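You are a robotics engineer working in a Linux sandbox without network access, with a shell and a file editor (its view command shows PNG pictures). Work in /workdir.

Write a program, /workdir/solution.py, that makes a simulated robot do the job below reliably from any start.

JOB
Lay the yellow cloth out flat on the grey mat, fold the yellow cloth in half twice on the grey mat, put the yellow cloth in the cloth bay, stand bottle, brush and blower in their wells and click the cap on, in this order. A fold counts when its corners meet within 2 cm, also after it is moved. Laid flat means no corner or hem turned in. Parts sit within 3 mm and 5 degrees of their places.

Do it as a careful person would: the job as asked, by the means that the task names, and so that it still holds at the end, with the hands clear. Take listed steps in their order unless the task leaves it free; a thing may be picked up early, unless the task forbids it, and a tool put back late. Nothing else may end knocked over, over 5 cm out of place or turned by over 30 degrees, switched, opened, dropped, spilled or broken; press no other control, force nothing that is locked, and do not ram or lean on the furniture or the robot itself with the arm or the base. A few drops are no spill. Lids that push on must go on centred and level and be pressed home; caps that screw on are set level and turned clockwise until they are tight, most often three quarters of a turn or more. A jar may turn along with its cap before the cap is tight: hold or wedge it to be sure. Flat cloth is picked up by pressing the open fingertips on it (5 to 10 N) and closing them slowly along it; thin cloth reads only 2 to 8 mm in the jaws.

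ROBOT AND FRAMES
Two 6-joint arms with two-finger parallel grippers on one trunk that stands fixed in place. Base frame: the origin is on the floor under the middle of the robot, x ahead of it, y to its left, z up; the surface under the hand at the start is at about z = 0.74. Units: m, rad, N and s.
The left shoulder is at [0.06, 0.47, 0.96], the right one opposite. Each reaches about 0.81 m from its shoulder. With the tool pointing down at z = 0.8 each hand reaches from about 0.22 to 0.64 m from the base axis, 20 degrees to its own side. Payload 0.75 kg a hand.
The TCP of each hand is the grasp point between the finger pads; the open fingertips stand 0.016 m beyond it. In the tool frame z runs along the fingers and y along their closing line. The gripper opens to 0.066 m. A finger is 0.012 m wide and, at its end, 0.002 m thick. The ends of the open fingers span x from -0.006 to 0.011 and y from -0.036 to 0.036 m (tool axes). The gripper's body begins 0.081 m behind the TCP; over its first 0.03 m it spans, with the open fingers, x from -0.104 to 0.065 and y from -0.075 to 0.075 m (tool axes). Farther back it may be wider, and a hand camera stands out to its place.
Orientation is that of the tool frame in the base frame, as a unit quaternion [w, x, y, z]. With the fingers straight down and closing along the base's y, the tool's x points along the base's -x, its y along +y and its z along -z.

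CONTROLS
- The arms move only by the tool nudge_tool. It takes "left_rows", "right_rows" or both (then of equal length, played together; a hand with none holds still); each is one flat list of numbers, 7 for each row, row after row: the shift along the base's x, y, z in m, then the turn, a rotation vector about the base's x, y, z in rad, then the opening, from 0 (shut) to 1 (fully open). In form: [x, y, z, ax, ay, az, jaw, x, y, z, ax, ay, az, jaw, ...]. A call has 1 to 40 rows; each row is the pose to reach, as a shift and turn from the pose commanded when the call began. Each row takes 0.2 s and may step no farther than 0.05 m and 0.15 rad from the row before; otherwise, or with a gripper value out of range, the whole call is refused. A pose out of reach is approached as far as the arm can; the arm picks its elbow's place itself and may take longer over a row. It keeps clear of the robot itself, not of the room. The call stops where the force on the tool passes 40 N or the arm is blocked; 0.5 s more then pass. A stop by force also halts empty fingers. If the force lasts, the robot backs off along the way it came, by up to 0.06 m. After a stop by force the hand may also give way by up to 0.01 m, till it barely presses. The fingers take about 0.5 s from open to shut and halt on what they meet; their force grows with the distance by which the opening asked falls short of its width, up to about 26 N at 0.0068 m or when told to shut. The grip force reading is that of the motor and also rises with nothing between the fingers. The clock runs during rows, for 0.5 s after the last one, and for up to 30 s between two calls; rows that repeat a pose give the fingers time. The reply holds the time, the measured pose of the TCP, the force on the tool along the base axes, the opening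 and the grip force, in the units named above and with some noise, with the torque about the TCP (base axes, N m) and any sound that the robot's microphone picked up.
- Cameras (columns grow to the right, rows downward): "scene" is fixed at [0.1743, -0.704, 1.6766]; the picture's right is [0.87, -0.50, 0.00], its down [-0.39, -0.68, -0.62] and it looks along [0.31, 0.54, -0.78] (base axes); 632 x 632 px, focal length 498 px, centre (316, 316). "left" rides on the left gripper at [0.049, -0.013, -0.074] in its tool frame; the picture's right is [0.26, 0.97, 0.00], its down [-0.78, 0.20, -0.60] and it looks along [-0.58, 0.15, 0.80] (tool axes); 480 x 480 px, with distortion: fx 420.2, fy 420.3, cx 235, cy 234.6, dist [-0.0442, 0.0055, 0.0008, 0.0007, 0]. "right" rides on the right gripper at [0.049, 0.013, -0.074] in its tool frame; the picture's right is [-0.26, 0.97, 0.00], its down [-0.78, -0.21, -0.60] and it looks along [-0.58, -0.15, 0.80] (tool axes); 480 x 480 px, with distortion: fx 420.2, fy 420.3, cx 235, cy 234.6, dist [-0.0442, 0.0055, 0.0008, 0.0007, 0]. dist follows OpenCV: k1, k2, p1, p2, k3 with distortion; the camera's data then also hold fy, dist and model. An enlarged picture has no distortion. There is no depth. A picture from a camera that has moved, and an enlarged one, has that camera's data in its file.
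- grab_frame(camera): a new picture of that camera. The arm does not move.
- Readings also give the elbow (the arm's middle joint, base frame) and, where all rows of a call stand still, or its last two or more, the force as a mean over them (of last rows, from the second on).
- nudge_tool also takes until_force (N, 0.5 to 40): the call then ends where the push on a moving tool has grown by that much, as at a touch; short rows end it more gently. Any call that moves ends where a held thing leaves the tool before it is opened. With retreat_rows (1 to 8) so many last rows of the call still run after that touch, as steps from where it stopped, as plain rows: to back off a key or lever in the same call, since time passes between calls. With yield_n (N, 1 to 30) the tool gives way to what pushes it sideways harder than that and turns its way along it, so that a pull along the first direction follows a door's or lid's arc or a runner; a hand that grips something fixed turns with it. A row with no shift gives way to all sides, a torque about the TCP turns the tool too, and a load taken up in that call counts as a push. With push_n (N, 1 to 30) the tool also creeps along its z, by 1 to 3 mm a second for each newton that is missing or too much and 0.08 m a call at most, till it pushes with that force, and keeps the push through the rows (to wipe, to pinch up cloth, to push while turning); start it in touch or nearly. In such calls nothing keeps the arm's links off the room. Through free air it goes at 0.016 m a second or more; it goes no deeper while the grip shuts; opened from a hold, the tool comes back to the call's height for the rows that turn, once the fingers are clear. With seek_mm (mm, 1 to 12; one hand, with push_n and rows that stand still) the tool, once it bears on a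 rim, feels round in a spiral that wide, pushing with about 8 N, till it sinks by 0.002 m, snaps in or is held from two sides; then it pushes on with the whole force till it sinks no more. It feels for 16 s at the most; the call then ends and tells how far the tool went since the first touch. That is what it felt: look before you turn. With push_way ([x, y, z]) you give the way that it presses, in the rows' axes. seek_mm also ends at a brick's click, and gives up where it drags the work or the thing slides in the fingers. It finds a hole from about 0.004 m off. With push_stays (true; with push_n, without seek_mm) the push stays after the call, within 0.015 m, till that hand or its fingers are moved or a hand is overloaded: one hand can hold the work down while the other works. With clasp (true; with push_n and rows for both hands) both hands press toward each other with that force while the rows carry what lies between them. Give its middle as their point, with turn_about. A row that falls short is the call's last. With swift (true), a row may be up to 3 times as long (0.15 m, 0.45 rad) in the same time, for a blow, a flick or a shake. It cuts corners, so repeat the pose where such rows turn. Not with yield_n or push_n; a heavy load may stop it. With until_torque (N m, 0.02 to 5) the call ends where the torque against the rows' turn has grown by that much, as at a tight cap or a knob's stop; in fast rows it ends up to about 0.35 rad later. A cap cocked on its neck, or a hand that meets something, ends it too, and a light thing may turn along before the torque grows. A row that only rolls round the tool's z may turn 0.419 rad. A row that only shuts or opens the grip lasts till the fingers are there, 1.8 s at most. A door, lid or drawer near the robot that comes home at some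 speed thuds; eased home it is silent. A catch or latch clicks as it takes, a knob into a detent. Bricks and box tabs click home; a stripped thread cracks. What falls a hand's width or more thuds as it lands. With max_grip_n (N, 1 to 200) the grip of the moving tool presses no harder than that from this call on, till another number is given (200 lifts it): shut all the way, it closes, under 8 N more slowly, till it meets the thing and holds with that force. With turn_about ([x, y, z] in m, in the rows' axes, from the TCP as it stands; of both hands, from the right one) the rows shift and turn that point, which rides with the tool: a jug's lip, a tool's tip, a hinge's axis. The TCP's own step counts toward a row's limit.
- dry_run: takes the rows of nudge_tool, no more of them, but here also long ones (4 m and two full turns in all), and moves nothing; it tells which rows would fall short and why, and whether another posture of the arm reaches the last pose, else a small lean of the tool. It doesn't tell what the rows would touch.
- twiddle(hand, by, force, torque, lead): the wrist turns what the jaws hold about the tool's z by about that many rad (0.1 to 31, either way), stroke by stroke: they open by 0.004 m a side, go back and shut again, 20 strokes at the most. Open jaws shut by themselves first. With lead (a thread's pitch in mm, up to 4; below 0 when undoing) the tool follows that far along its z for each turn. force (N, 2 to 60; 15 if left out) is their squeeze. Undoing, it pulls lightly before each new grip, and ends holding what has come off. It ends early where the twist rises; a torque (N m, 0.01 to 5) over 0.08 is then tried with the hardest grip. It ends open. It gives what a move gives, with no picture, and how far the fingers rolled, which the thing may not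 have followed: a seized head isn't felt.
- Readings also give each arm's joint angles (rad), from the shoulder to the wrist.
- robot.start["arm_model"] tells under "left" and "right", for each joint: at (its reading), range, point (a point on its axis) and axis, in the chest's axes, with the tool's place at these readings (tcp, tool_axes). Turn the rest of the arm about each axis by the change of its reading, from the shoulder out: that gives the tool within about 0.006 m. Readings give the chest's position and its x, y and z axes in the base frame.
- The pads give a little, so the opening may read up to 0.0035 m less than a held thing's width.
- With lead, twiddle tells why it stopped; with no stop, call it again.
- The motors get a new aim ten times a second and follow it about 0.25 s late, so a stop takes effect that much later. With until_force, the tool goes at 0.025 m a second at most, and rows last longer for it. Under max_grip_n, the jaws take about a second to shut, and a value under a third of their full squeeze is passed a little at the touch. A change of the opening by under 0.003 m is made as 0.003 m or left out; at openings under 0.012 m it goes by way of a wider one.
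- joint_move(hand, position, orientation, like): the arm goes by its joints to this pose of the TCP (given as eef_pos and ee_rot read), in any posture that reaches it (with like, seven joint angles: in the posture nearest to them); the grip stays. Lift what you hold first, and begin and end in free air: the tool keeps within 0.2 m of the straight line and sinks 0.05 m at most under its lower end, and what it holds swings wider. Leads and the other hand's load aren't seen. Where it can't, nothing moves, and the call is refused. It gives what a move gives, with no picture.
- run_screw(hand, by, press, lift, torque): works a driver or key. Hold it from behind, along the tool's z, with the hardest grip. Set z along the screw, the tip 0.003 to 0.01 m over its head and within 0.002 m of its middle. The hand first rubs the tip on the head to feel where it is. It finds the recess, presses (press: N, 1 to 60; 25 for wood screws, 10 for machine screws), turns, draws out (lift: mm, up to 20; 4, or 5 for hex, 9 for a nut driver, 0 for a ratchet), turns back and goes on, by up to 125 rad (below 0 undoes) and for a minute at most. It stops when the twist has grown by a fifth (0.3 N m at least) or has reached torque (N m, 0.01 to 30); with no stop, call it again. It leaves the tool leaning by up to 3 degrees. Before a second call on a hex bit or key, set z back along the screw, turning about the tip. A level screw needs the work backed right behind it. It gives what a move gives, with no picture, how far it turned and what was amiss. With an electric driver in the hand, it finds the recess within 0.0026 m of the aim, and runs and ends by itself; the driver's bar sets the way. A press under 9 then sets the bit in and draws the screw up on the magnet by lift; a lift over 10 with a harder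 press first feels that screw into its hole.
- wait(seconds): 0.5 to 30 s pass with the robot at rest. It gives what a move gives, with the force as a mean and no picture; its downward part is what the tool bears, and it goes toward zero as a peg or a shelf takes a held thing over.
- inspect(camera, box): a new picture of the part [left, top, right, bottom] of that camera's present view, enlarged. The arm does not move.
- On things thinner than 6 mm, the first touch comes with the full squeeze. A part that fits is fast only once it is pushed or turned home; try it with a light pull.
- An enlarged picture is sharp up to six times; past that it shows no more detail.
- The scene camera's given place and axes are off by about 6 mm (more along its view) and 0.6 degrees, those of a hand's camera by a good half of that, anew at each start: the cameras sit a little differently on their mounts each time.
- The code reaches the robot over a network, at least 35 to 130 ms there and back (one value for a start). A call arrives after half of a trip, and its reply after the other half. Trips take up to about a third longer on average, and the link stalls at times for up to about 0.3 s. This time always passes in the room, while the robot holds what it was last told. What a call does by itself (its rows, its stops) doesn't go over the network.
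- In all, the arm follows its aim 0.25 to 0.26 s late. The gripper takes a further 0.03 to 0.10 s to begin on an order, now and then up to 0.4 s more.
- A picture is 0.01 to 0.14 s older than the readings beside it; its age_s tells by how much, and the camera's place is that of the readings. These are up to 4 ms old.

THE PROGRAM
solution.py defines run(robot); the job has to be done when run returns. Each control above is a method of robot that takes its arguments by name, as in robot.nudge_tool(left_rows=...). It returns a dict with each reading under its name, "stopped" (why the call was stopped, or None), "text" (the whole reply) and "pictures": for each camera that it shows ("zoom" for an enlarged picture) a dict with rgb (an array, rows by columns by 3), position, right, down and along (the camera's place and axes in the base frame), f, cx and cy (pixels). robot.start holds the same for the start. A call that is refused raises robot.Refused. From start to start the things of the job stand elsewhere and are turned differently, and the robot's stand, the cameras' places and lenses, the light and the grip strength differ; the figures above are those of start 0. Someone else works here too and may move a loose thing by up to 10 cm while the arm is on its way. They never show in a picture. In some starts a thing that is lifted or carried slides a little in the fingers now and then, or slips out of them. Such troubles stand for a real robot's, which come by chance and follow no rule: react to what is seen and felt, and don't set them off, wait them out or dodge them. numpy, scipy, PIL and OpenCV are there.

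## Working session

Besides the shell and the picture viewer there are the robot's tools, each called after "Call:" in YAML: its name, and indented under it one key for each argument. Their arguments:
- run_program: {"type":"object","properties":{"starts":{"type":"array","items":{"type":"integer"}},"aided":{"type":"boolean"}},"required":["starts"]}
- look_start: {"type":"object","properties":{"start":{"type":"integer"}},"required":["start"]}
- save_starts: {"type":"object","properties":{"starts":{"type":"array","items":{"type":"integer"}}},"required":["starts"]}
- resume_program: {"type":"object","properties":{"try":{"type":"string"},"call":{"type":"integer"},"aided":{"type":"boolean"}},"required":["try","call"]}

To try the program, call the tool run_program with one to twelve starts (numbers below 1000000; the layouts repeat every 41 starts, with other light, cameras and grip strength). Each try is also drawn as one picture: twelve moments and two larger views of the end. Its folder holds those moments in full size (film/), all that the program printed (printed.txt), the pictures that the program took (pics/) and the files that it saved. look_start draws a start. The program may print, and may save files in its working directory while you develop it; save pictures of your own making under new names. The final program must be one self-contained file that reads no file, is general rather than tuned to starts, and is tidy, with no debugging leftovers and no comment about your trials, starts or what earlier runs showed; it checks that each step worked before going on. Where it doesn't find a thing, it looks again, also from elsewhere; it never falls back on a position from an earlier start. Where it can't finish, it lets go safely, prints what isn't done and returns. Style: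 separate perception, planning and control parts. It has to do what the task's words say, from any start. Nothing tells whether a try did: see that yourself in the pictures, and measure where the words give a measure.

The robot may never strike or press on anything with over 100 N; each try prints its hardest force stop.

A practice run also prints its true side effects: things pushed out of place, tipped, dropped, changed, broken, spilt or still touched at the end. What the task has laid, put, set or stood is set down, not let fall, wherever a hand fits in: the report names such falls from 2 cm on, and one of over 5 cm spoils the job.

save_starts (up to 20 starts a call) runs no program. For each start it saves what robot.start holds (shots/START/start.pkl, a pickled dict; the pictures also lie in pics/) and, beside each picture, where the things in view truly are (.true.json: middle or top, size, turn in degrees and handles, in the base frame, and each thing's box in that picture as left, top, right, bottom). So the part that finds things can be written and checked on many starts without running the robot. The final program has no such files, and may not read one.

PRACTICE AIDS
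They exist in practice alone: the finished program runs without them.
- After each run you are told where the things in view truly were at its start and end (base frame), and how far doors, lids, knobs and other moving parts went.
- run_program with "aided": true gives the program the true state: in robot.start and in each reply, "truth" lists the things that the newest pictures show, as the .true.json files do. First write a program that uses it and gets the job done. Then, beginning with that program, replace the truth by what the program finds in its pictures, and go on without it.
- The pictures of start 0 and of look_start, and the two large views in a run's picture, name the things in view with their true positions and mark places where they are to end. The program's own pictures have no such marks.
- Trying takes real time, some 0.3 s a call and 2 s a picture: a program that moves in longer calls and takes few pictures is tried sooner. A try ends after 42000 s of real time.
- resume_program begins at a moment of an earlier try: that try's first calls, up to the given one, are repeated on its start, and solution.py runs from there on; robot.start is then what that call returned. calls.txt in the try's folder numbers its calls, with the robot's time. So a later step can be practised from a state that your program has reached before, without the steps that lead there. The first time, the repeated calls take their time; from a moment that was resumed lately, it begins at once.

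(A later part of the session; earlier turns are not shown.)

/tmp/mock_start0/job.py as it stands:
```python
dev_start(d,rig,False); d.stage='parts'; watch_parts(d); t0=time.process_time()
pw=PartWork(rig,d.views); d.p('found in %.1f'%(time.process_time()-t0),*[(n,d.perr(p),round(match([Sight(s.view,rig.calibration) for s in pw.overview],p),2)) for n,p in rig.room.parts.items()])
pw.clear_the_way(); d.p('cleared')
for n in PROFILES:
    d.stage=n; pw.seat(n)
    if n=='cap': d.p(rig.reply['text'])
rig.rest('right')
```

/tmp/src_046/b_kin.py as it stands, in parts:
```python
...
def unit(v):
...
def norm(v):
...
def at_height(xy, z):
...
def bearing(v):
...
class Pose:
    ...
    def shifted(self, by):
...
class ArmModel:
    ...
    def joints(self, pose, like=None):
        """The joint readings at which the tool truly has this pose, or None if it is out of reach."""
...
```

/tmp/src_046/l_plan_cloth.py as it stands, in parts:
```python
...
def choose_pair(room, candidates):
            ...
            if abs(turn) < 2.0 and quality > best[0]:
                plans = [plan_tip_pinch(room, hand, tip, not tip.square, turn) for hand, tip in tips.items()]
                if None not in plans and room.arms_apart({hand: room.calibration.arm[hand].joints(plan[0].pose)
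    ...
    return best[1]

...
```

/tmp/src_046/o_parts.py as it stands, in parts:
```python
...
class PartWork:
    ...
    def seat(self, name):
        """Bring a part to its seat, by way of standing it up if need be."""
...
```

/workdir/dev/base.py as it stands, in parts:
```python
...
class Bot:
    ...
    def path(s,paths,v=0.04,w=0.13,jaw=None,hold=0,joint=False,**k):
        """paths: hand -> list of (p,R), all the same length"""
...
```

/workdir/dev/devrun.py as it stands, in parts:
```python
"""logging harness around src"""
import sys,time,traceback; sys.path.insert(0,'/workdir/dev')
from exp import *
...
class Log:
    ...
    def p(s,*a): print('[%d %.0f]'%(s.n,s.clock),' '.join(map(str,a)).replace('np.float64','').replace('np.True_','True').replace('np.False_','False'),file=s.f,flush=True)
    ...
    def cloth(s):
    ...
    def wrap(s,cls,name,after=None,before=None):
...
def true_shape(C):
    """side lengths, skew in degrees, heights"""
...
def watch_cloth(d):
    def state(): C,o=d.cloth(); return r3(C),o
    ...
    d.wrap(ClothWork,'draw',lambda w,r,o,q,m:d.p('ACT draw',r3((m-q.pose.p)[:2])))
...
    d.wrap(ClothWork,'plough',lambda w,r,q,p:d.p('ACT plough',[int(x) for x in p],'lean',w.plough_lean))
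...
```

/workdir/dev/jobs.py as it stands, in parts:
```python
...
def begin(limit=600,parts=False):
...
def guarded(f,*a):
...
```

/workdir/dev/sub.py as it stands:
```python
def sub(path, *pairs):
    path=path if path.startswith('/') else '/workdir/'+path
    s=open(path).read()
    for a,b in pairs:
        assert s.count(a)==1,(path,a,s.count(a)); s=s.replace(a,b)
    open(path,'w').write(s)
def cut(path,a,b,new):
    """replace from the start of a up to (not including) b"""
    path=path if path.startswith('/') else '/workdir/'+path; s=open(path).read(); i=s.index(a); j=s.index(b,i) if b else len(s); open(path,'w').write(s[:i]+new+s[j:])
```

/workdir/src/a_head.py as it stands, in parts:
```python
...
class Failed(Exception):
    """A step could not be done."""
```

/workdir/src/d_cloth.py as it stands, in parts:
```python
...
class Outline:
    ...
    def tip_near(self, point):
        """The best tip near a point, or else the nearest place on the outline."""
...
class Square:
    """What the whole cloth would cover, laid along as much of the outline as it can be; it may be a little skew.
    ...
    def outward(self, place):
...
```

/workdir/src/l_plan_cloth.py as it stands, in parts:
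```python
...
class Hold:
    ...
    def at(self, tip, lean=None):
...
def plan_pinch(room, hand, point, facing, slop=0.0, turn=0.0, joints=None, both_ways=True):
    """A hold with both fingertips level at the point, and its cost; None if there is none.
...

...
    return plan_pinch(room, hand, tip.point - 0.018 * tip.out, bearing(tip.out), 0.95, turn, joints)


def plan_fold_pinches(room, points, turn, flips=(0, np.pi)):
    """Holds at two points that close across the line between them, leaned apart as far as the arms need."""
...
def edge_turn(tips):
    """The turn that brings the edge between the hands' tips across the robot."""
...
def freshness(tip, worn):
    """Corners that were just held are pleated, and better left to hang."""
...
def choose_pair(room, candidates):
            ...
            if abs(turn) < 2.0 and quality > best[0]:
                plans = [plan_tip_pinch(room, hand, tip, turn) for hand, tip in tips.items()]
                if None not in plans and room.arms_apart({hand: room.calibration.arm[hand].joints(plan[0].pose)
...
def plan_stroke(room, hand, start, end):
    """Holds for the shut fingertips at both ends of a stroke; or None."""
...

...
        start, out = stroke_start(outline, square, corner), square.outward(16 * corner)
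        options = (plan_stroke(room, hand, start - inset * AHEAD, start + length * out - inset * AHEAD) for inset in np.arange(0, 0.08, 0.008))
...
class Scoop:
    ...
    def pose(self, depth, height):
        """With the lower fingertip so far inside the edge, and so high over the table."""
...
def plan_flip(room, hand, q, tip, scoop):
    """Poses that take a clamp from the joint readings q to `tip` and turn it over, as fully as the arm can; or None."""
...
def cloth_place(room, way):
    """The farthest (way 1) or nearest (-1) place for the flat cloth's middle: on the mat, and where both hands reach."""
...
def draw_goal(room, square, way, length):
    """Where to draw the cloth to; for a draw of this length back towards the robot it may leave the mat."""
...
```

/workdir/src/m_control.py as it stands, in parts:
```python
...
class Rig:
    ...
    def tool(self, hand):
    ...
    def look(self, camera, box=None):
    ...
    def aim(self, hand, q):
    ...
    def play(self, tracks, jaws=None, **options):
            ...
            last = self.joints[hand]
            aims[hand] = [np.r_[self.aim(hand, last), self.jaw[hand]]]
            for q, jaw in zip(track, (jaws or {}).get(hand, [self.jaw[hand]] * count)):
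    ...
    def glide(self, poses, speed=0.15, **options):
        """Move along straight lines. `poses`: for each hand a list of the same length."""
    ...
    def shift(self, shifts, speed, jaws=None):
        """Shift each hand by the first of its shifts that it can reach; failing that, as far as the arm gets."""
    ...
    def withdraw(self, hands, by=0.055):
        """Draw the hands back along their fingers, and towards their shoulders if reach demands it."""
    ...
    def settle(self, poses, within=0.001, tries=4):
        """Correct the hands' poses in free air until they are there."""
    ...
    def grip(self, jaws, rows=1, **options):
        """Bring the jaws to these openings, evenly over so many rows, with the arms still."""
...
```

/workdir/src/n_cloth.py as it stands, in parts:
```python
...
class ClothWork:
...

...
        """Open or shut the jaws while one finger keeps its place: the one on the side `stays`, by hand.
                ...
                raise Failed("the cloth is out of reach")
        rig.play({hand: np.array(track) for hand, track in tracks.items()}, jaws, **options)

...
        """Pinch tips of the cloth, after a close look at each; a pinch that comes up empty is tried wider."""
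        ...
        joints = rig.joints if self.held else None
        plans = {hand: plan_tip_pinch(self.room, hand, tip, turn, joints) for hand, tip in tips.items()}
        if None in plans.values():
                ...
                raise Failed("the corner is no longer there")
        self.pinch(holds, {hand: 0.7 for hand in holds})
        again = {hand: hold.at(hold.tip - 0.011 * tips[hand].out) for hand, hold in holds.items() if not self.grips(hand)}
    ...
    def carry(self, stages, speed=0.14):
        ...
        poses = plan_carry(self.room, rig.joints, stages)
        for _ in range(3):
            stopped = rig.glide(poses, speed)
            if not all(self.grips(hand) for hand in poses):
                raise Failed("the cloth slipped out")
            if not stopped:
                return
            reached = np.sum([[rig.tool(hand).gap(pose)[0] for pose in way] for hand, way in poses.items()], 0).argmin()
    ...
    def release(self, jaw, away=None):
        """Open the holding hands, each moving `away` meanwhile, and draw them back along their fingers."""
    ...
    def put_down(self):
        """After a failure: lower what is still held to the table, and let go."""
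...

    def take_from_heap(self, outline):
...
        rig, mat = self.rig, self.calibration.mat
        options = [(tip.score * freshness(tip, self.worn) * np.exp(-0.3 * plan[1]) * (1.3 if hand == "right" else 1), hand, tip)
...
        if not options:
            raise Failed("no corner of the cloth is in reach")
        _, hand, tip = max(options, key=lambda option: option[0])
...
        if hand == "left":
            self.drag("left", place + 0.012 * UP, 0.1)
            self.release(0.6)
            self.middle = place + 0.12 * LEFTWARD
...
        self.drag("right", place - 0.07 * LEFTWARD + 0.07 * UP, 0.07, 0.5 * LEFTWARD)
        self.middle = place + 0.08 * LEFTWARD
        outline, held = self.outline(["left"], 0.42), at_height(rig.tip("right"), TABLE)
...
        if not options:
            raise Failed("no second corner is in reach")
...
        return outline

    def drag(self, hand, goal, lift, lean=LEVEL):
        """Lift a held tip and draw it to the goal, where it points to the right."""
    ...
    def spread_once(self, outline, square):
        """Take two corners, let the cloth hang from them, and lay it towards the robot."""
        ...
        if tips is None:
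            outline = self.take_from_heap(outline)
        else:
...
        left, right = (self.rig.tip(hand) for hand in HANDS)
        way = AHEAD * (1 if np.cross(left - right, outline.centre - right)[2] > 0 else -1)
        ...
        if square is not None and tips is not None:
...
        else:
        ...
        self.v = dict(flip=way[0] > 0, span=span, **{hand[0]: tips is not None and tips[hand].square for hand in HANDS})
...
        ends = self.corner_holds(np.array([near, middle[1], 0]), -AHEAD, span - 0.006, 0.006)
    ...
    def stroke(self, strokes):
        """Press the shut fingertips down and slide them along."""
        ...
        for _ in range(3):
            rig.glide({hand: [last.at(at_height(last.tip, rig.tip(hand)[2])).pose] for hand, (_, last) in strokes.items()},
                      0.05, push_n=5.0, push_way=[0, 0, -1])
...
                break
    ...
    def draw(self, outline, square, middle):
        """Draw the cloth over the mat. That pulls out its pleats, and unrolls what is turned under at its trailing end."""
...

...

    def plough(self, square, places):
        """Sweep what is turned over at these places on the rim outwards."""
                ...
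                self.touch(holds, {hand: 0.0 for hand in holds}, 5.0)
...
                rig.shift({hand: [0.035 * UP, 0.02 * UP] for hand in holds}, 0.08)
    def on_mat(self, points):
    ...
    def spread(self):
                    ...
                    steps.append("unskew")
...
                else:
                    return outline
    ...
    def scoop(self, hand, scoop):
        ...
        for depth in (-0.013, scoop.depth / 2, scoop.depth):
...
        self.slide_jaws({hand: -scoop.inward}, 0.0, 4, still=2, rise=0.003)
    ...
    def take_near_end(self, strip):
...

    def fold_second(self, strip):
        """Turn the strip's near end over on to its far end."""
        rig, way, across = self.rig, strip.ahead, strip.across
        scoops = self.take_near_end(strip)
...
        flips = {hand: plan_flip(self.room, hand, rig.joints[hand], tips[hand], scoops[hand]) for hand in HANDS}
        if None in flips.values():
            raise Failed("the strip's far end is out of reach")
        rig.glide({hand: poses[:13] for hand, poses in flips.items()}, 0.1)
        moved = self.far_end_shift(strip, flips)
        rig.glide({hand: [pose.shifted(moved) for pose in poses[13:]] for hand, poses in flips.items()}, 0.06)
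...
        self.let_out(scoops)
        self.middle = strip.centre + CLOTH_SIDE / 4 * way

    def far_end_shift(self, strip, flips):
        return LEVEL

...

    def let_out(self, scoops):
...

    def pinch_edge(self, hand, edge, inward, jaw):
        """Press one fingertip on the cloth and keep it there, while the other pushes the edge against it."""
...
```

```bash
cd /workdir; cat > /tmp/e1.py <<'EOF'
import sys; sys.path.insert(0,'/workdir/dev')
from sub import *
N='/workdir/src/n_cloth.py'; P='/workdir/src/l_plan_cloth.py'; M='/workdir/src/m_control.py'
sub(M,("        self.press = {hand: np.zeros(6) for hand in HANDS}  # how far each aim lies beyond that, against a touch\n",""),
 ("np.r_[self.aim(hand, last) + self.press[hand], self.jaw[hand]]","np.r_[self.aim(hand, last), self.jaw[hand]]"),
 ("            self.press[hand] = np.zeros(6)\n",""))
cut(P,"def plan_tip_pinch(","def plan_fold_pinches(",'''def plan_tip_pinch(room, hand, tip, turn=0.0, joints=None):
    """Pinch a tip from its two sides: a ridge that runs out to a corner does not curl it."""
    return plan_pinch(room, hand, tip.point - 0.018 * tip.out, bearing(tip.out), 0.95, turn, joints)


''')
sub(P,("plan_tip_pinch(room, hand, tip, not tip.square, turn)","plan_tip_pinch(room, hand, tip, turn)"),
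 ('''def plan_unskew(room, outline, square):
    """Strokes that draw the two corners of the shorter diagonal apart."""
    length, strokes = 0.004 + 0.45 * CLOTH_SIDE * abs(square.skew), {}
    for hand, corner in zip(HANDS, (3, 1) if square.skew > 0 else (2, 0)):
''','''def plan_unskew(room, outline, square, skew):
    """Strokes that draw two opposite corners apart, so far as to take this much skew out of the cloth."""
    length, strokes = CLOTH_SIDE * abs(skew) / np.sqrt(8), {}
    for hand, corner in zip(HANDS, (3, 1) if skew > 0 else (2, 0)):
'''))
sub(N,("def slide_jaws(self, stays, jaw, rows, still=1, rise=0.0, lean=0.0):","def slide_jaws(self, stays, jaw, rows, still=1, rise=0.0, lean=0.0, **options):"),
 ("for hand, track in tracks.items()}, jaws)","for hand, track in tracks.items()}, jaws, **options)"),
 ("def pinch_tips(self, tips, across, turn=0.0):","def pinch_tips(self, tips, turn=0.0):"),
 ("plan_tip_pinch(self.room, hand, tip, across[hand], turn, joints)","plan_tip_pinch(self.room, hand, tip, turn, joints)"),
 ("{hand: 0.7 if across[hand] else 0.55 for hand in holds}","{hand: 0.7 for hand in holds}"),
 ("self.pinch_tips(tips, {hand: not tip.square for hand, tip in tips.items()}, edge_turn(tips))","self.pinch_tips(tips, edge_turn(tips))"),
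 ('''            outline = self.take_from_heap(outline)
            if outline is None:
                return
''','''            outline = self.take_from_heap(outline)
'''),
 ("span = 0.305 - sum(0.009 if tip.square else 0.022 for tip in tips.values())","span = 0.305 - sum(0.014 if tip.square else 0.022 for tip in tips.values())"),
 ("near = max(self.calibration.mat.p[0] - 0.205, 0.258)","near = max(self.calibration.mat.p[0] - 0.198, 0.258)"),
 ('''        rig.glide({hand: [last.at(at_height(last.tip, rig.tip(hand)[2])).pose] for hand, (_, last) in strokes.items()},
                  0.05, push_n=5.0, push_way=[0, 0, -1])
''','''        for _ in range(3):
            rig.glide({hand: [last.at(at_height(last.tip, rig.tip(hand)[2])).pose] for hand, (_, last) in strokes.items()},
                      0.05, push_n=5.0, push_way=[0, 0, -1])
            if all(norm((rig.tip(hand) - last.tip)[:2]) < 0.002 for hand, (_, last) in strokes.items()):
                break
'''),
 ('''    def unskew(self, outline, square):
        self.stroke(plan_unskew(self.room, outline, square))
''','''    def unskew(self, outline, square, skew):
        self.stroke(plan_unskew(self.room, outline, square, skew))
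'''),
 ("self.slide_jaws({hand: -out for hand, out in outs.items()}, 1.0, 8, lean=-self.plough_lean)","self.slide_jaws({hand: -out for hand, out in outs.items()}, 1.0, 12, lean=-self.plough_lean, push_n=6.0, push_way=[0, 0, -1])"),
 ("rig.glide({hand: [scoop.pose(depth, floor + 0.001)]}, 0.03)","rig.glide({hand: [scoop.pose(depth, floor + 0.001 + 0.25 * max(0, depth - 0.008))]}, 0.03)"),
 )
cut(N,"    def take_from_heap(","    def drag(",'''    def take_from_heap(self, outline):
        """Draw the likeliest corner out to the right, and take the end of the hem that trails from it as well."""
        rig, mat = self.rig, self.calibration.mat
        options = [(tip.score * freshness(tip, self.worn) * np.exp(-0.3 * plan[1]) * (1.3 if hand == "right" else 1), hand, tip)
                   for tip in outline.tips for hand in HANDS for plan in [plan_tip_pinch(self.room, hand, tip)] if plan]
        if not options:
            raise Failed("no corner of the cloth is in reach")
        _, hand, tip = max(options, key=lambda option: option[0])
        self.pinch_tips({hand: tip})
        place = np.array([mat.p[0] - 0.07, -0.03, TABLE])
        if hand == "left":
            self.drag("left", place + 0.012 * UP, 0.1)
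            self.release(0.6)
            self.middle = place + 0.12 * LEFTWARD
            self.pinch_tips({"right": self.outline(["left"], 0.4).tip_near(place - 0.02 * LEFTWARD)})
        self.drag("right", place - 0.07 * LEFTWARD + 0.07 * UP, 0.07, 0.5 * LEFTWARD)
        self.middle = place + 0.08 * LEFTWARD
        outline, held = self.outline(["left"], 0.42), at_height(rig.tip("right"), TABLE)
        options = [(np.sqrt(tip.score) * np.exp(-0.3 * plan[1] - (max(0, apart - 0.27) / 0.06) ** 2)
                    * np.interp((tip.point - held)[0], [0.04, 0.12], [1, 0.35]), tip)
                   for tip in outline.tips for apart in [norm(tip.point - held)] if apart > 0.13
                   for plan in [plan_tip_pinch(self.room, "left", tip, 0.0, rig.joints)] if plan]
        if not options:
            raise Failed("no second corner is in reach")
        self.pinch_tips({"left": max(options, key=lambda option: option[0])[1]})
        return outline

''')
cut(N,"    def fold_second(","    def pinch_edge(",'''    def fold_second(self, strip):
        """Turn the strip's near end over on to its far end."""
        rig, way, across = self.rig, strip.ahead, strip.across
        scoops = self.take_near_end(strip)
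        inset = (scoops["left"].edge - strip.corners[3]) @ way
        tips = {"left": at_height(strip.corners[2] - (inset - self.beyond) * way - (scoops["left"].depth - self.wider) * across, TABLE + self.high)}
        rig.shift({"left": [0.002 * across], "right": [-0.009 * across]}, 0.03)
        apart = rig.tip("right") - rig.tip("left")
        tips["right"] = tips["left"] + (apart @ across + 0.002) * across - (apart @ way) * way
        flips = {hand: plan_flip(self.room, hand, rig.joints[hand], tips[hand], scoops[hand]) for hand in HANDS}
        if None in flips.values():
            raise Failed("the strip's far end is out of reach")
        rig.glide({hand: poses[:13] for hand, poses in flips.items()}, 0.1)
        moved = self.far_end_shift(strip, flips)
        rig.glide({hand: [pose.shifted(moved) for pose in poses[13:]] for hand, poses in flips.items()}, 0.06)
        rig.settle({hand: poses[-1].shifted(moved) for hand, poses in flips.items()}, 0.0015, 2)
        self.let_out(scoops)
        self.middle = strip.centre + CLOTH_SIDE / 4 * way

    def far_end_shift(self, strip, flips):
        return LEVEL

    def slip_out(self, hand, scoop):
        """Open a clamp a little, and draw it out sideways."""
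        del self.held[hand]
        self.slide_jaws({hand: -scoop.inward}, 0.25, 3)
        self.rig.shift({hand: [0.004 * UP - (scoop.depth + 0.016) * unit(at_height(self.rig.tool(hand).r[:, 2], 0))]}, 0.04)

    def let_out(self, scoops):
        """Take the clamps out one by one, while the other hand keeps the cloth from following."""
        rig, inward = self.rig, scoops["left"].inward
        over = rig.tool("left").shifted(0.016 * inward + 0.02 * UP)
        self.slip_out("left", scoops["left"])
        rig.glide({"left": [rig.tool("left").shifted(0.025 * UP), over, over.shifted((TABLE + 0.008 - over(TIP)[2]) * UP)]}, 0.06, jaws={"left": 0.0})
        rig.grip({"left": 0.0}, 3, push_n=4.0, push_way=[0, 0, -1])
        self.slip_out("right", scoops["right"])
        rig.shift({hand: [0.025 * UP] for hand in HANDS}, 0.06)
        rig.withdraw(HANDS, 0.03)

''')
sub(N,("self.unskew(outline, square)\n","self.unskew(outline, square, square.skew)\n"))
sub('/workdir/dev/devrun.py',("d.wrap(ClothWork,'unskew',lambda w,r,o,q:d.p('ACT unskew'))","d.wrap(ClothWork,'unskew',lambda w,r,o,q,s:d.p('ACT unskew %.1f'%np.degrees(s)))\n    d.wrap(ClothWork,'slip_out',lambda w,r,h,s:(w.rig.look(h),d.p('slipped out',h,state())))"))
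EOF
python /tmp/e1.py; grep -n "across\b" src/n_cloth.py | head -5; cat dev/mock.py | head -60; sed -n 1,60p src/o_parts.py
```

```text
344:        points = {hand: edge + SIDE[hand] * 0.011 * sheet.across + self.lead * sheet.ahead for hand, edge in edges.items()}
376:        rig, way, across = self.rig, strip.ahead, strip.across
378:        scoops = {"left": plan_scoop(self.room, "left", strip.corners[3] + 0.029 * way, -across, way, 0.03 + spare, 0.013 + spare),
379:                  "right": plan_scoop(self.room, "right", strip.corners[0] + 0.02 * way, across, way, 0.034, 0.026)}
380:        helper = Hold(scoops["left"].edge - (0.04 + spare) * across, bearing(across), 0.45 * across)
"""kinematic stand-in for the robot: python mock.py START [file]"""
import sys,os,runpy; from copy import deepcopy; sys.path.insert(0,'/workdir/dev')
from lib import *
class Mock:
    class Refused(Exception): pass
    def __init__(s,seed):
        s.start=pickle.load(open(f'/workdir/shots/{seed}/start.pkl','rb')); V,s.T=shot(seed)
        s.start['truth']=list(s.T.values()); s.r={k:v for k,v in s.start.items() if k!='pictures'}
        s.q=rd_joints(s.start); s.held={}; s.t=0; s.n=0
        for h in HANDS: s.r[h+'_opening']=.066
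    def reply(s,pics=None):
        r=dict(s.r); r['clock']=s.t; r['stopped']=None; r['pictures']=pics or {}; r['truth']=deepcopy(list(s.T.values())); s.n+=1
        for h in HANDS:
            q=s.q[h]*[SIDE[h],1,1,SIDE[h],1,SIDE[h]]; r[h+'_joint angles']=list(np.insert(q,2,0))
        return r
    def nudge_tool(s,**k):
        n=0
        for h in HANDS:
            if h+'_rows' not in k: continue
            rows=np.array(k[h+'_rows']).reshape(-1,7); assert 1<=len(rows)<=40; assert n in (0,len(rows)); n=len(rows)
            P0=forward(h,s.q[h]); last=P0
            for row in rows:
                P=Pose(P0.p+row[:3],rot_exp(row[3:6])@P0.r); g=last.gap(P); assert g[0]<=.0505 and g[1]<=.151,('row too long',g); last=P
                q=inverse(h,P,s.q[h])
                if q is not None: s.q[h]=q
                else: print('mock: out of reach',h,P.p)
            C=s.T['yellow cloth']['own_corners']; tip=forward(h,s.q[h])(TIP)
            if rows[-1,6]<.02 and h not in s.held: s.held[h]=int(norm(np.array(C)-tip).argmin())
            if rows[-1,6]>.1: s.held.pop(h,None)
            if h in s.held: C[s.held[h]]=list(tip)
            s.r[h+'_opening']=max(.066*rows[-1,6],.003)
        s.t+=n*.2+.5
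        return s.reply()
    def wait(s,seconds): s.t+=seconds; return s.reply()
    def grab_frame(s,camera):
        p=dict(s.start['pictures'][camera]); 
        if camera!='scene':
            P=forward(camera,s.q[camera])@CAMERA_MOUNT[camera]; p.update(position=P.p,right=P.r[:,0],down=P.r[:,1],along=P.r[:,2],rgb=p['rgb']*0+90)
            v=View(camera,p,s.q,None)
            if getattr(s,"rig",None): v.pose=s.rig.calibration.camera_pose(v)
            img=np.ascontiguousarray(p['rgb']); C=np.array(s.poly if getattr(s,'poly',None) is not None else s.T['yellow cloth']['own_corners']); C=at_height(C,TABLE); C=C[np.argsort([bearing(c-C.mean(0)) for c in C])]
            pts=np.vstack([np.linspace(a,b,12) for a,b in zip(C,np.roll(C,-1,0))]); fill(img,v.project(pts),(200,170,30)); p['rgb']=img
        return s.reply({camera:p})
    def inspect(s,camera,box): return Mock.grab_frame(s,camera)
if __name__=='__main__':
    import traceback
    for seed in sys.argv[1].split(','):
        d=f'/tmp/mock_start{seed}'; os.makedirs(d,exist_ok=True); os.chdir(d); m=Mock(int(seed)); os.environ['MOCK']='1'
        print('== start',seed)
        try: runpy.run_path(sys.argv[2] if len(sys.argv)>2 else '/workdir/solution.py')['run'](m)
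        except Exception: print([(f.filename.split("/")[-1],f.lineno) for f in traceback.extract_tb(sys.exc_info()[2])[1:]],repr(sys.exc_info()[1]))
        print('sim',round(m.t),'calls',m.n)
# ======================================================================================================
# Control: the parts
# ======================================================================================================
class PartWork:
    """Finds the parts, moves them out of the cloth's way, and seats them; all with the right hand."""
    SQUEEZE = {"bottle": 16, "brush": 14, "blower": 7, "cap": 14}
    # Where a missing part is looked for: x and y in the case's frame, and the swing of the view.
    SEARCH = [(-0.13, -0.12, -0.9), (-0.13, 0.1, 0.9), (-0.14, 0.0, 0.0), (0.05, 0.0, 0.0), (0.0, 0.25, 0.3), (0.0, -0.22, -0.3),
              (0.2, 0.0, 0.0), (-0.1, 0.4, 0.5)]

    def __init__(self, rig, views):
        self.rig, self.room, self.calibration = rig, rig.room, rig.calibration
        self.held = None  # the pose of the part in the hand, in the tool's frame
        self.seated = []
        self.heard_before = 0  # how many sounds had been heard before a part was last taken
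        self.overview = [Sight(view, self.calibration) for view in views if view.camera == "right"][:4]
        for name in ("blower", "bottle", "brush", "cap"):
            part = locate_part(name, self.overview, self.room)
            if part is not None:
                self.room.parts[name] = part
                for sight in self.overview:
                    sight.hide(part)

    # ------------------------------------------------------------------------------------------ looking
    def sights(self, views, name):
        return [Sight(view, self.calibration, [part for part in self.room.parts.values() if part.name != name]) for view in views]

    def look_at(self, name, target, distance, **how):
        return self.sights(self.rig.sight({"right": target}, distance, **how), name)

    def search(self, name):
        """Look for a part where it last was, then all round the case."""
        last = self.room.parts.get(name)
        looks = [(self.calibration.case([x, y, TABLE]), swing) for x, y, swing in self.SEARCH]
        for target, swing in ([] if last is None else [(at_height(last.middle, TABLE), 0.0)]) + looks:
            sights = self.look_at(name, target, 0.34, swing=swing, tilt=-0.2)
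            part = locate_part(name, sights, self.room) if sights else None
            if part is not None:
                self.room.parts[name] = part
                return part
        self.room.parts.pop(name, None)
        raise Failed(f"the {name} is not to be seen")

    def examine(self, name):
        """The part as a close look shows it; the cap's open end is told from its darkness."""
        part = self.room.parts.get(name) or self.search(name)
        for _ in range(3):
            swings = [0.0]
            if name == "cap" and part.lying:
                swings = [wrap(bearing(way * part.axis) - bearing(part.middle - SHOULDER["right"])) for way in (1, -1)]
            sights = [sight for swing in swings for sight in
                      self.look_at(name, part.middle, 0.2, swing=np.clip(swing, -2.5, 2.5), tilt=0.15 if len(swings) > 1 else -0.2)]
            seen = locate_part(name, sights, self.room, part) if sights else part
            if seen is not None and (norm(seen.middle - part.middle) < 0.03 or name != "cap"):
                self.room.parts[name] = right_way_round(sights, seen, self.room.case) if name == "cap" else seen
                return self.room.parts[name]
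            part = self.room.parts[name] = seen or self.search(name)
        raise Failed(f"the {name} does not stay in its place")

    # ------------------------------------------------------------------------------------------- moving
```

```bash
cd /workdir; cat > /tmp/e2.py <<'EOF'
import sys; sys.path.insert(0,'/workdir/dev')
from sub import *
N='/workdir/src/n_cloth.py'
cut(N,"    def let_out(","    def pinch_edge(",'''    def let_out(self, scoops):
        """Take the clamps out one by one, while the other hand keeps the cloth from following."""
        rig, left = self.rig, scoops["left"]
        place = rig.tip("left") + 0.016 * left.inward
        self.slip_out("left", left)
        rig.shift({"left": [0.022 * UP]}, 0.08, {"left": 0.0})
        rig.shift({"left": [at_height(place - back * left.way - rig.tip("left"), 0) for back in (0, 0.01, 0.02)]}, 0.08)
        rig.shift({"left": [(TABLE + 0.007 - rig.tip("left")[2]) * UP]}, 0.06)
        rig.grip({"left": 0.0}, 3, push_n=4.0, push_way=[0, 0, -1])
        self.slip_out("right", scoops["right"])
        rig.shift({hand: [0.028 * UP] for hand in HANDS}, 0.06)
        rig.withdraw(HANDS, 0.03)

''')
EOF
python /tmp/e2.py
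cat >> dev/jobs.py <<'EOF'
def iron_in(o,q,place):
    out=q.outward(place); start=o.points[norm(o.points-q.rim[place]).argmin()]-.008*out; L=2*q.lack[place]+.008
    for h in sorted(HANDS,key=lambda h:norm(start-SHOULDER[h])):
        s=plan_stroke(rig.room,h,start,start-L*out)
        if s: w.stroke({h:s}); d.p('ACT iron',place,r3(q.lack[place])); return True
def corner_truth(q,place):
    C=d.cloth()[0]; c=C[norm(C-q.rim[place]).argmin()]; return c[2]-TABLE,norm((c-q.rim[place])[:2])
def long_sign(q):
    C=d.cloth()[0]; return 1 if norm(q.corners-C[0]).argmin()%2==0 else -1
def spread2(over):
    steps,way,treated=[],1,[]
    while True:
        o=w.outline(); q=Square(o,way*AHEAD) if o.area>.62*CLOTH_SIDE**2 else None
        q=q if q is not None and q.support>.3 else None
        try:
            if q is None or len(steps)>=9 or q.support<.42 or q.lack.max()>(.06 if steps else .11):
                steps,way,treated=[],1,[]; w.spread_once(o,q); continue
            faults=q.faults(.008+.0005*len(steps)); d.p('   true corners',[tuple(r3(np.array(corner_truth(q,p)))) for p in (0,16,32,48)],'long',long_sign(q))
            ends={p:np.sign(q.rim[p][0]-q.pose.p[0]) for p in faults}
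            todo=[p for p in faults if p%16==0 and treated.count(p)<2 and steps and q.lack[p]>.0105]
            if todo and steps[-1]!='iron':
                under=[p for p in todo if corner_truth(q,p)[0]<.0022 and corner_truth(q,p)[1]>1.4*q.lack[p]]
                if under: treated.append(under[0]); steps.append('iron'); iron_in(o,q,under[0]); last=under[0]
                else: treated+=todo; steps.append('plough'); w.plough(q,todo)
            elif not steps or steps[-1]=='iron' or any(p%16 for p in faults) or not w.on_mat(q.corners):
                way=-np.sign(q.rim[last][0]-q.pose.p[0]) if steps and steps[-1]=='iron' else -ends[max(faults,key=lambda p:q.lack[p])] if faults and steps else 1
                goals={x:draw_goal(rig.room,q,x,.01+2*q.lack.max()) for x in (1,-1)}
                way=way if way*(goals[way]-q.pose.p)[0]>.012 else -way
                steps.append('draw'); w.draw(o,q,goals[way])
            elif over is not None and 'unskew' not in steps:
                steps.append('unskew'); w.unskew(o,q,q.skew+long_sign(q)*np.radians(over))
            elif abs(q.skew)>np.radians(2.2) and steps.count('unskew')<3:
                steps.append('unskew'); w.unskew(o,q,q.skew)
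            else: d.P('steps',steps,'skew %.1f'%(np.degrees(q.skew)*long_sign(q)),r3(q.lack[::16])); return o
        except Failed as e:
            d.P('spreading:',e); w.put_down()
def parts():
    d.stage='parts'
    for n in PROFILES:
        if d.clock>d.limit+60: break
        try: pw.seat(n)
        except Failed as e: d.P('PART FAILED',n,e); break
EOF
cat > queue/all.py <<'EOF'
S=[0,2,4,5,7,8,10,11,12,13,14,16]; k=S.index(seed) if seed in S else 1
begin(400,True)
w.fullness=1.25; w.plough_lean=.02; w.lead=-.0055; w.high=[.008,.014][k%2]; w.beyond=-.004; w.wider=-.003
over=[None,2.,4.][k%3]
d.P('cfg',over,w.high)
while True:
    d.stage='spread'; t=d.clock
    try: o=spread2(over); d.P('FLAT after %d'%(d.clock-t),d.cloth()[1],*true_shape(d.cloth()[0]))
    except TimeUp: o=w.last; d.P('timeup',d.cloth()[1],*true_shape(d.cloth()[0]))
    if o.area<.9*CLOTH_SIDE**2: break
    r=guarded(f1,o)
    if r and r[1]<.04:
        r=guarded(f2,r[0],False)
        if r and r[1]<.045 and guarded(st,r[0]): parts()
        break
    if d.clock>d.limit-120: break
    w.worn=[]
EOF
cat > /tmp/mk.py <<'EOF'
import sys; sys.path.insert(0,'/workdir/dev')
EOF
sed -n 1,21p dev/lib.py; cat dev/t_reach.py | head -40
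```

```text
import os,glob,pickle,sys,json
os.environ.setdefault('OMP_NUM_THREADS','1'); os.environ.setdefault('OPENBLAS_NUM_THREADS','1')
for _f in sorted(glob.glob('/workdir/src/*.py')): exec(compile(open(_f).read(),_f,'exec'))
np.set_printoptions(precision=4,suppress=True,linewidth=170)
from montage import montage
def rd_joints(r):
    return {h:np.array(r[h+'_joint angles'])[[0,1,3,4,5,6]]*[SIDE[h],1,1,SIDE[h],1,SIDE[h]] for h in HANDS}
def mkview(cam,pic,r): return View(cam,pic,rd_joints(r),{h:r[h+'_opening'] for h in HANDS})
def shot(i):
    s=pickle.load(open(f'/workdir/shots/{i}/start.pkl','rb')); T={}
    for c in ['scene','left','right']:
        for x in json.load(open(f'/workdir/shots/{i}/pics/000_{c}.true.json'))['things']: T[x['name']]=x
    return {c:mkview(c,s['pictures'][c],s) for c in s['pictures']},T
SHOTS=list(range(46))+[82,83,1000,2001]
def load_log(run):
    L=pickle.load(open(f'/workdir/runs/{run}/log.pkl','rb'))
    for e in L:
        v=View.__new__(View); v.__dict__.update(e['view']); v.pose=Pose(*v.pose); v.read=Pose(*v.read); e['v']=v
    return L
def load_cal(seed):
    rough,err,cov,bay,pic,_=pickle.load(open(f'/workdir/dev/cal_{seed}.pkl','rb')); cal=Calibration(rough[:3],rough[3:]); cal.adopt(err); cal.covariance=cov; cal.bay=bay; return cal
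import sys,time,traceback; sys.path.insert(0,'/workdir/dev')
from mock import *
BAYS=[(.473,-.47),(.423,-.42),(.423,-.52),(.473,-.52),(.473,-.42),(.473,-.37)]
LEAF=[(.26,0,0),(.17,.01,6),(.2,.11,-19),(.185,-.1,15)]
def setup(bay,leaf):
    m=Mock(0); rig=m.rig=Rig(m); cal=rig.calibration=Calibration([bay[0]+.012,bay[1]+.35,0],[*bay,0]); room=rig.room=Room(cal); room.pushed_case=cal.case
    room.leaflet,room.leaflet_half=cal.mat@Pose([leaf[0],leaf[1],0],rot_z(np.radians(leaf[2]))),LEAFLET_HALF+.02
    w=ClothWork(rig); w.rounds=20; w.travel=.34; w.fullness=1.1; w.plough_lean=.02; w.lead=-.003; w.beyond=0; w.wider=0; w.high=.02
    return m,rig,room,w
def rect(c,a,b,yaw=0): return c+np.array([[-a,-b,0],[a,-b,0],[a,b,0],[-a,b,0]])/2@rot_z(yaw).T
def attempt(name,f,m,w):
    t,c=m.t,time.process_time()
    try: f(); r='%s %.0f/%.1f'%(name,m.t-t,time.process_time()-c)
    except Failed as e:
        r='**%s: %s @%s**'%(name,e,[x.name for x in traceback.extract_tb(sys.exc_info()[2])[-3:]]); w.held={}; m.held={}; m.q={h:resting_joints(w.room,h) for h in HANDS}; w.rig.read(m.reply())
    return r
if __name__=='__main__':
  for bay in [BAYS[int(k)] for k in sys.argv[1]]:
    for leaf in [LEAF[int(k)] for k in sys.argv[2]]:
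        m,rig,room,w=setup(bay,leaf); out=[]; S=CLOTH_SIDE
        def put(P): m.poly=P; w.middle=P.mean(0); return w.outline()
        o=put(rect(cloth_place(room,-1)-.02*AHEAD,S,S,.05)); q=Square(o)
        out.append(attempt('lay',lambda:w.spread_once(o,q),m,w))
        out.append(attempt('draw+',lambda:w.draw(o,q,draw_goal(room,q,1,.04)),m,w))
        out.append(attempt('pl-',lambda:w.plough(q,[32,16,24]),m,w))
        o=put(rect(cloth_place(room,1),S,S)); q=Square(o)
        out.append(attempt('draw-',lambda:w.draw(o,q,draw_goal(room,q,-1,.08)),m,w))
        out.append(attempt('pl+',lambda:w.plough(q,[0,48,56]),m,w))
        miss=[p for qq in (q,Square(put(rect(cloth_place(room,-1),S,S)))) for p in range(0,64,8) if plan_plough(room,HANDS[int(qq.rim[p][1]<qq.pose.p[1])],qq,p) is None]
        for sk in (.03,-.03): q.skew=sk; out.append(attempt('un',lambda:w.unskew(o,q),m,w))
        out.append(attempt('f1',lambda:w.fold_first(Sheet(o)),m,w))
        o=put(rect(strip_place(room)+.07*LEFTWARD,S,STRIP_WIDTH)); out.append(attempt('f2',lambda:w.fold_second(Sheet(o)),m,w))
        o=put(rect(strip_place(room)+.07*LEFTWARD+.078*AHEAD,.155,STRIP_WIDTH)); out.append(attempt('st',lambda:w.stow(Sheet(o)),m,w))
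        print(bay,leaf,np.round([cloth_place(room,-1)[0],cloth_place(room,1)[0],strip_place(room)[0]],3),*out,'noplough',miss,flush=True)
```

```bash
cd /workdir/dev; sed -i 's/w.unskew(o,q)/w.unskew(o,q,2*sk)/; s/w.high=.02/w.high=.008/' t_reach.py; time python t_reach.py 0125 01; cd /workdir; timeout 400 python dev/mock.py 2 /workdir/solution.py 2>&1 | tail -12 | cut -c1-250
```

```text
(0.473, -0.47) (0.26, 0, 0) [0.451 0.478 0.445] lay 23/1.1 draw+ 14/0.3 pl- 13/0.2 draw- 11/0.2 pl+ 30/0.4 un 13/0.2 un 13/0.2 f1 23/0.5 f2 58/0.8 st 19/0.3 noplough [24, 32, 24]
(0.473, -0.47) (0.17, 0.01, 6) [0.451 0.461 0.445] lay 23/1.0 draw+ 13/0.2 pl- 13/0.2 draw- 10/0.1 pl+ 28/0.4 un 13/0.2 un 13/0.2 f1 23/0.5 f2 58/0.8 st 19/0.3 noplough [24, 32, 24]
(0.423, -0.42) (0.26, 0, 0) [0.401 0.465 0.44 ] lay 24/1.0 draw+ 14/0.2 pl- 13/0.2 draw- 13/0.2 pl+ 27/0.4 un 13/0.2 un 13/0.2 f1 28/0.6 f2 59/0.8 st 19/0.3 noplough [24, 24]
(0.423, -0.42) (0.17, 0.01, 6) [0.401 0.413 0.405] lay 24/1.1 draw+ 13/0.3 pl- 13/0.2 draw- 12/0.2 pl+ 27/0.4 un 12/0.2 un 13/0.2 f1 27/0.8 f2 59/0.7 st 19/0.3 noplough [24]
(0.423, -0.52) (0.26, 0, 0) [0.401 0.435 0.44 ] lay 24/1.0 draw+ 14/0.2 pl- 13/0.2 draw- 13/0.2 pl+ 28/0.4 un 11/0.2 un 14/0.3 f1 24/0.6 f2 59/0.9 st 20/0.3 noplough [32, 40, 24, 56]
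(0.423, -0.52) (0.17, 0.01, 6) [0.401 0.411 0.405] lay 24/1.1 draw+ 13/0.2 pl- 13/0.2 draw- 12/0.2 pl+ 28/0.3 un 11/0.2 un 13/0.3 f1 24/0.6 f2 59/0.6 st 20/0.3 noplough [24, 24, 56]
(0.473, -0.37) (0.26, 0, 0) [0.451 0.507 0.445] lay 23/1.1 draw+ 15/0.4 pl- 13/0.2 draw- 11/0.2 pl+ 28/0.4 un 13/0.2 un 14/0.3 f1 23/0.6 f2 58/0.9 st 18/0.3 noplough [24, 32, 24]
(0.473, -0.37) (0.17, 0.01, 6) [0.451 0.467 0.445] lay 23/1.1 draw+ 13/0.2 pl- 13/0.2 draw- 10/0.1 pl+ 27/0.3 un 13/0.2 un 13/0.2 f1 27/0.8 f2 58/0.9 st 18/0.3 noplough [24, 24]
[293] spreading: the corner is no longer there
[300] spreading: the corner is no longer there
[307] spreading: the corner is no longer there
[313] spreading: the corner is no longer there
[320] spreading: the corner is no longer there
[326] spreading: the corner is no longer there
[333] spreading: the corner is no longer there
[340] spreading: the corner is no longer there
[399] spreading: the corner is no longer there
[402] timeup 0.24 sides [32, 2, 185, 214] skew -19.8 z [2, -23, -23, -4] at [298, -142]
real 31
sim 402 calls 280
real	1m5.858s
user	1m4.437s
sys	0m1.866s
```

```bash
cd /workdir; cat > queue/2_t.py <<'EOF'
begin(400,True)
c=cloth_place(rig.room,-1); S=CLOTH_SIDE
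robot.poly=c+np.array([[-S/2+.025,-S/2,0],[S/2,-S/2,0],[S/2,S/2,0],[-S/2,S/2,0],[-S/2,-S/2+.025,0]]); w.middle=c; d.stage='spread'
n=[0]
def corner_truth(q,p): n[0]+=1; return (.001,.04) if d.clock<75 else (.005,.01)
o=spread2(2.)
EOF
timeout 400 python dev/mock.py 2 /workdir/solution.py 2>&1 | tail -5 | cut -c1-250; grep -E "ACT|square" /tmp/mock_start2/log.txt | cut -c1-150; rm -f queue/*.taken; ls queue
```

```text
== start 2
/workdir/queue/2_t.py 18:58:19
[128] steps ['draw', 'iron', 'draw', 'plough', 'unskew'] skew 0.2 [18, 4, 3, 1]
real 13
sim 128 calls 100
[25 35]    square support 0.94 skew -0.2 corners [17, 2, 3, 2] faults {0: 17}
[35 48] ACT draw [26, -1]
[41 54]    square support 0.94 skew -0.2 corners [17, 3, 2, 1] faults {0: 17}
[50 66] ACT iron 0 17
[55 72]    square support 0.94 skew -0.2 corners [18, 3, 1, 2] faults {0: 18}
[65 85] ACT draw [26, -1]
[71 91]    square support 0.95 skew -0.2 corners [17, 3, 3, 2] faults {0: 17}
[78 103] ACT plough [0] lean 0.02
[84 109]    square support 0.93 skew -0.2 corners [18, 4, 1, 2] faults {0: 18}
[94 122] ACT unskew -2.2
[100 128]    square support 0.94 skew -0.2 corners [18, 4, 3, 1] faults {0: 18}
all.py
```

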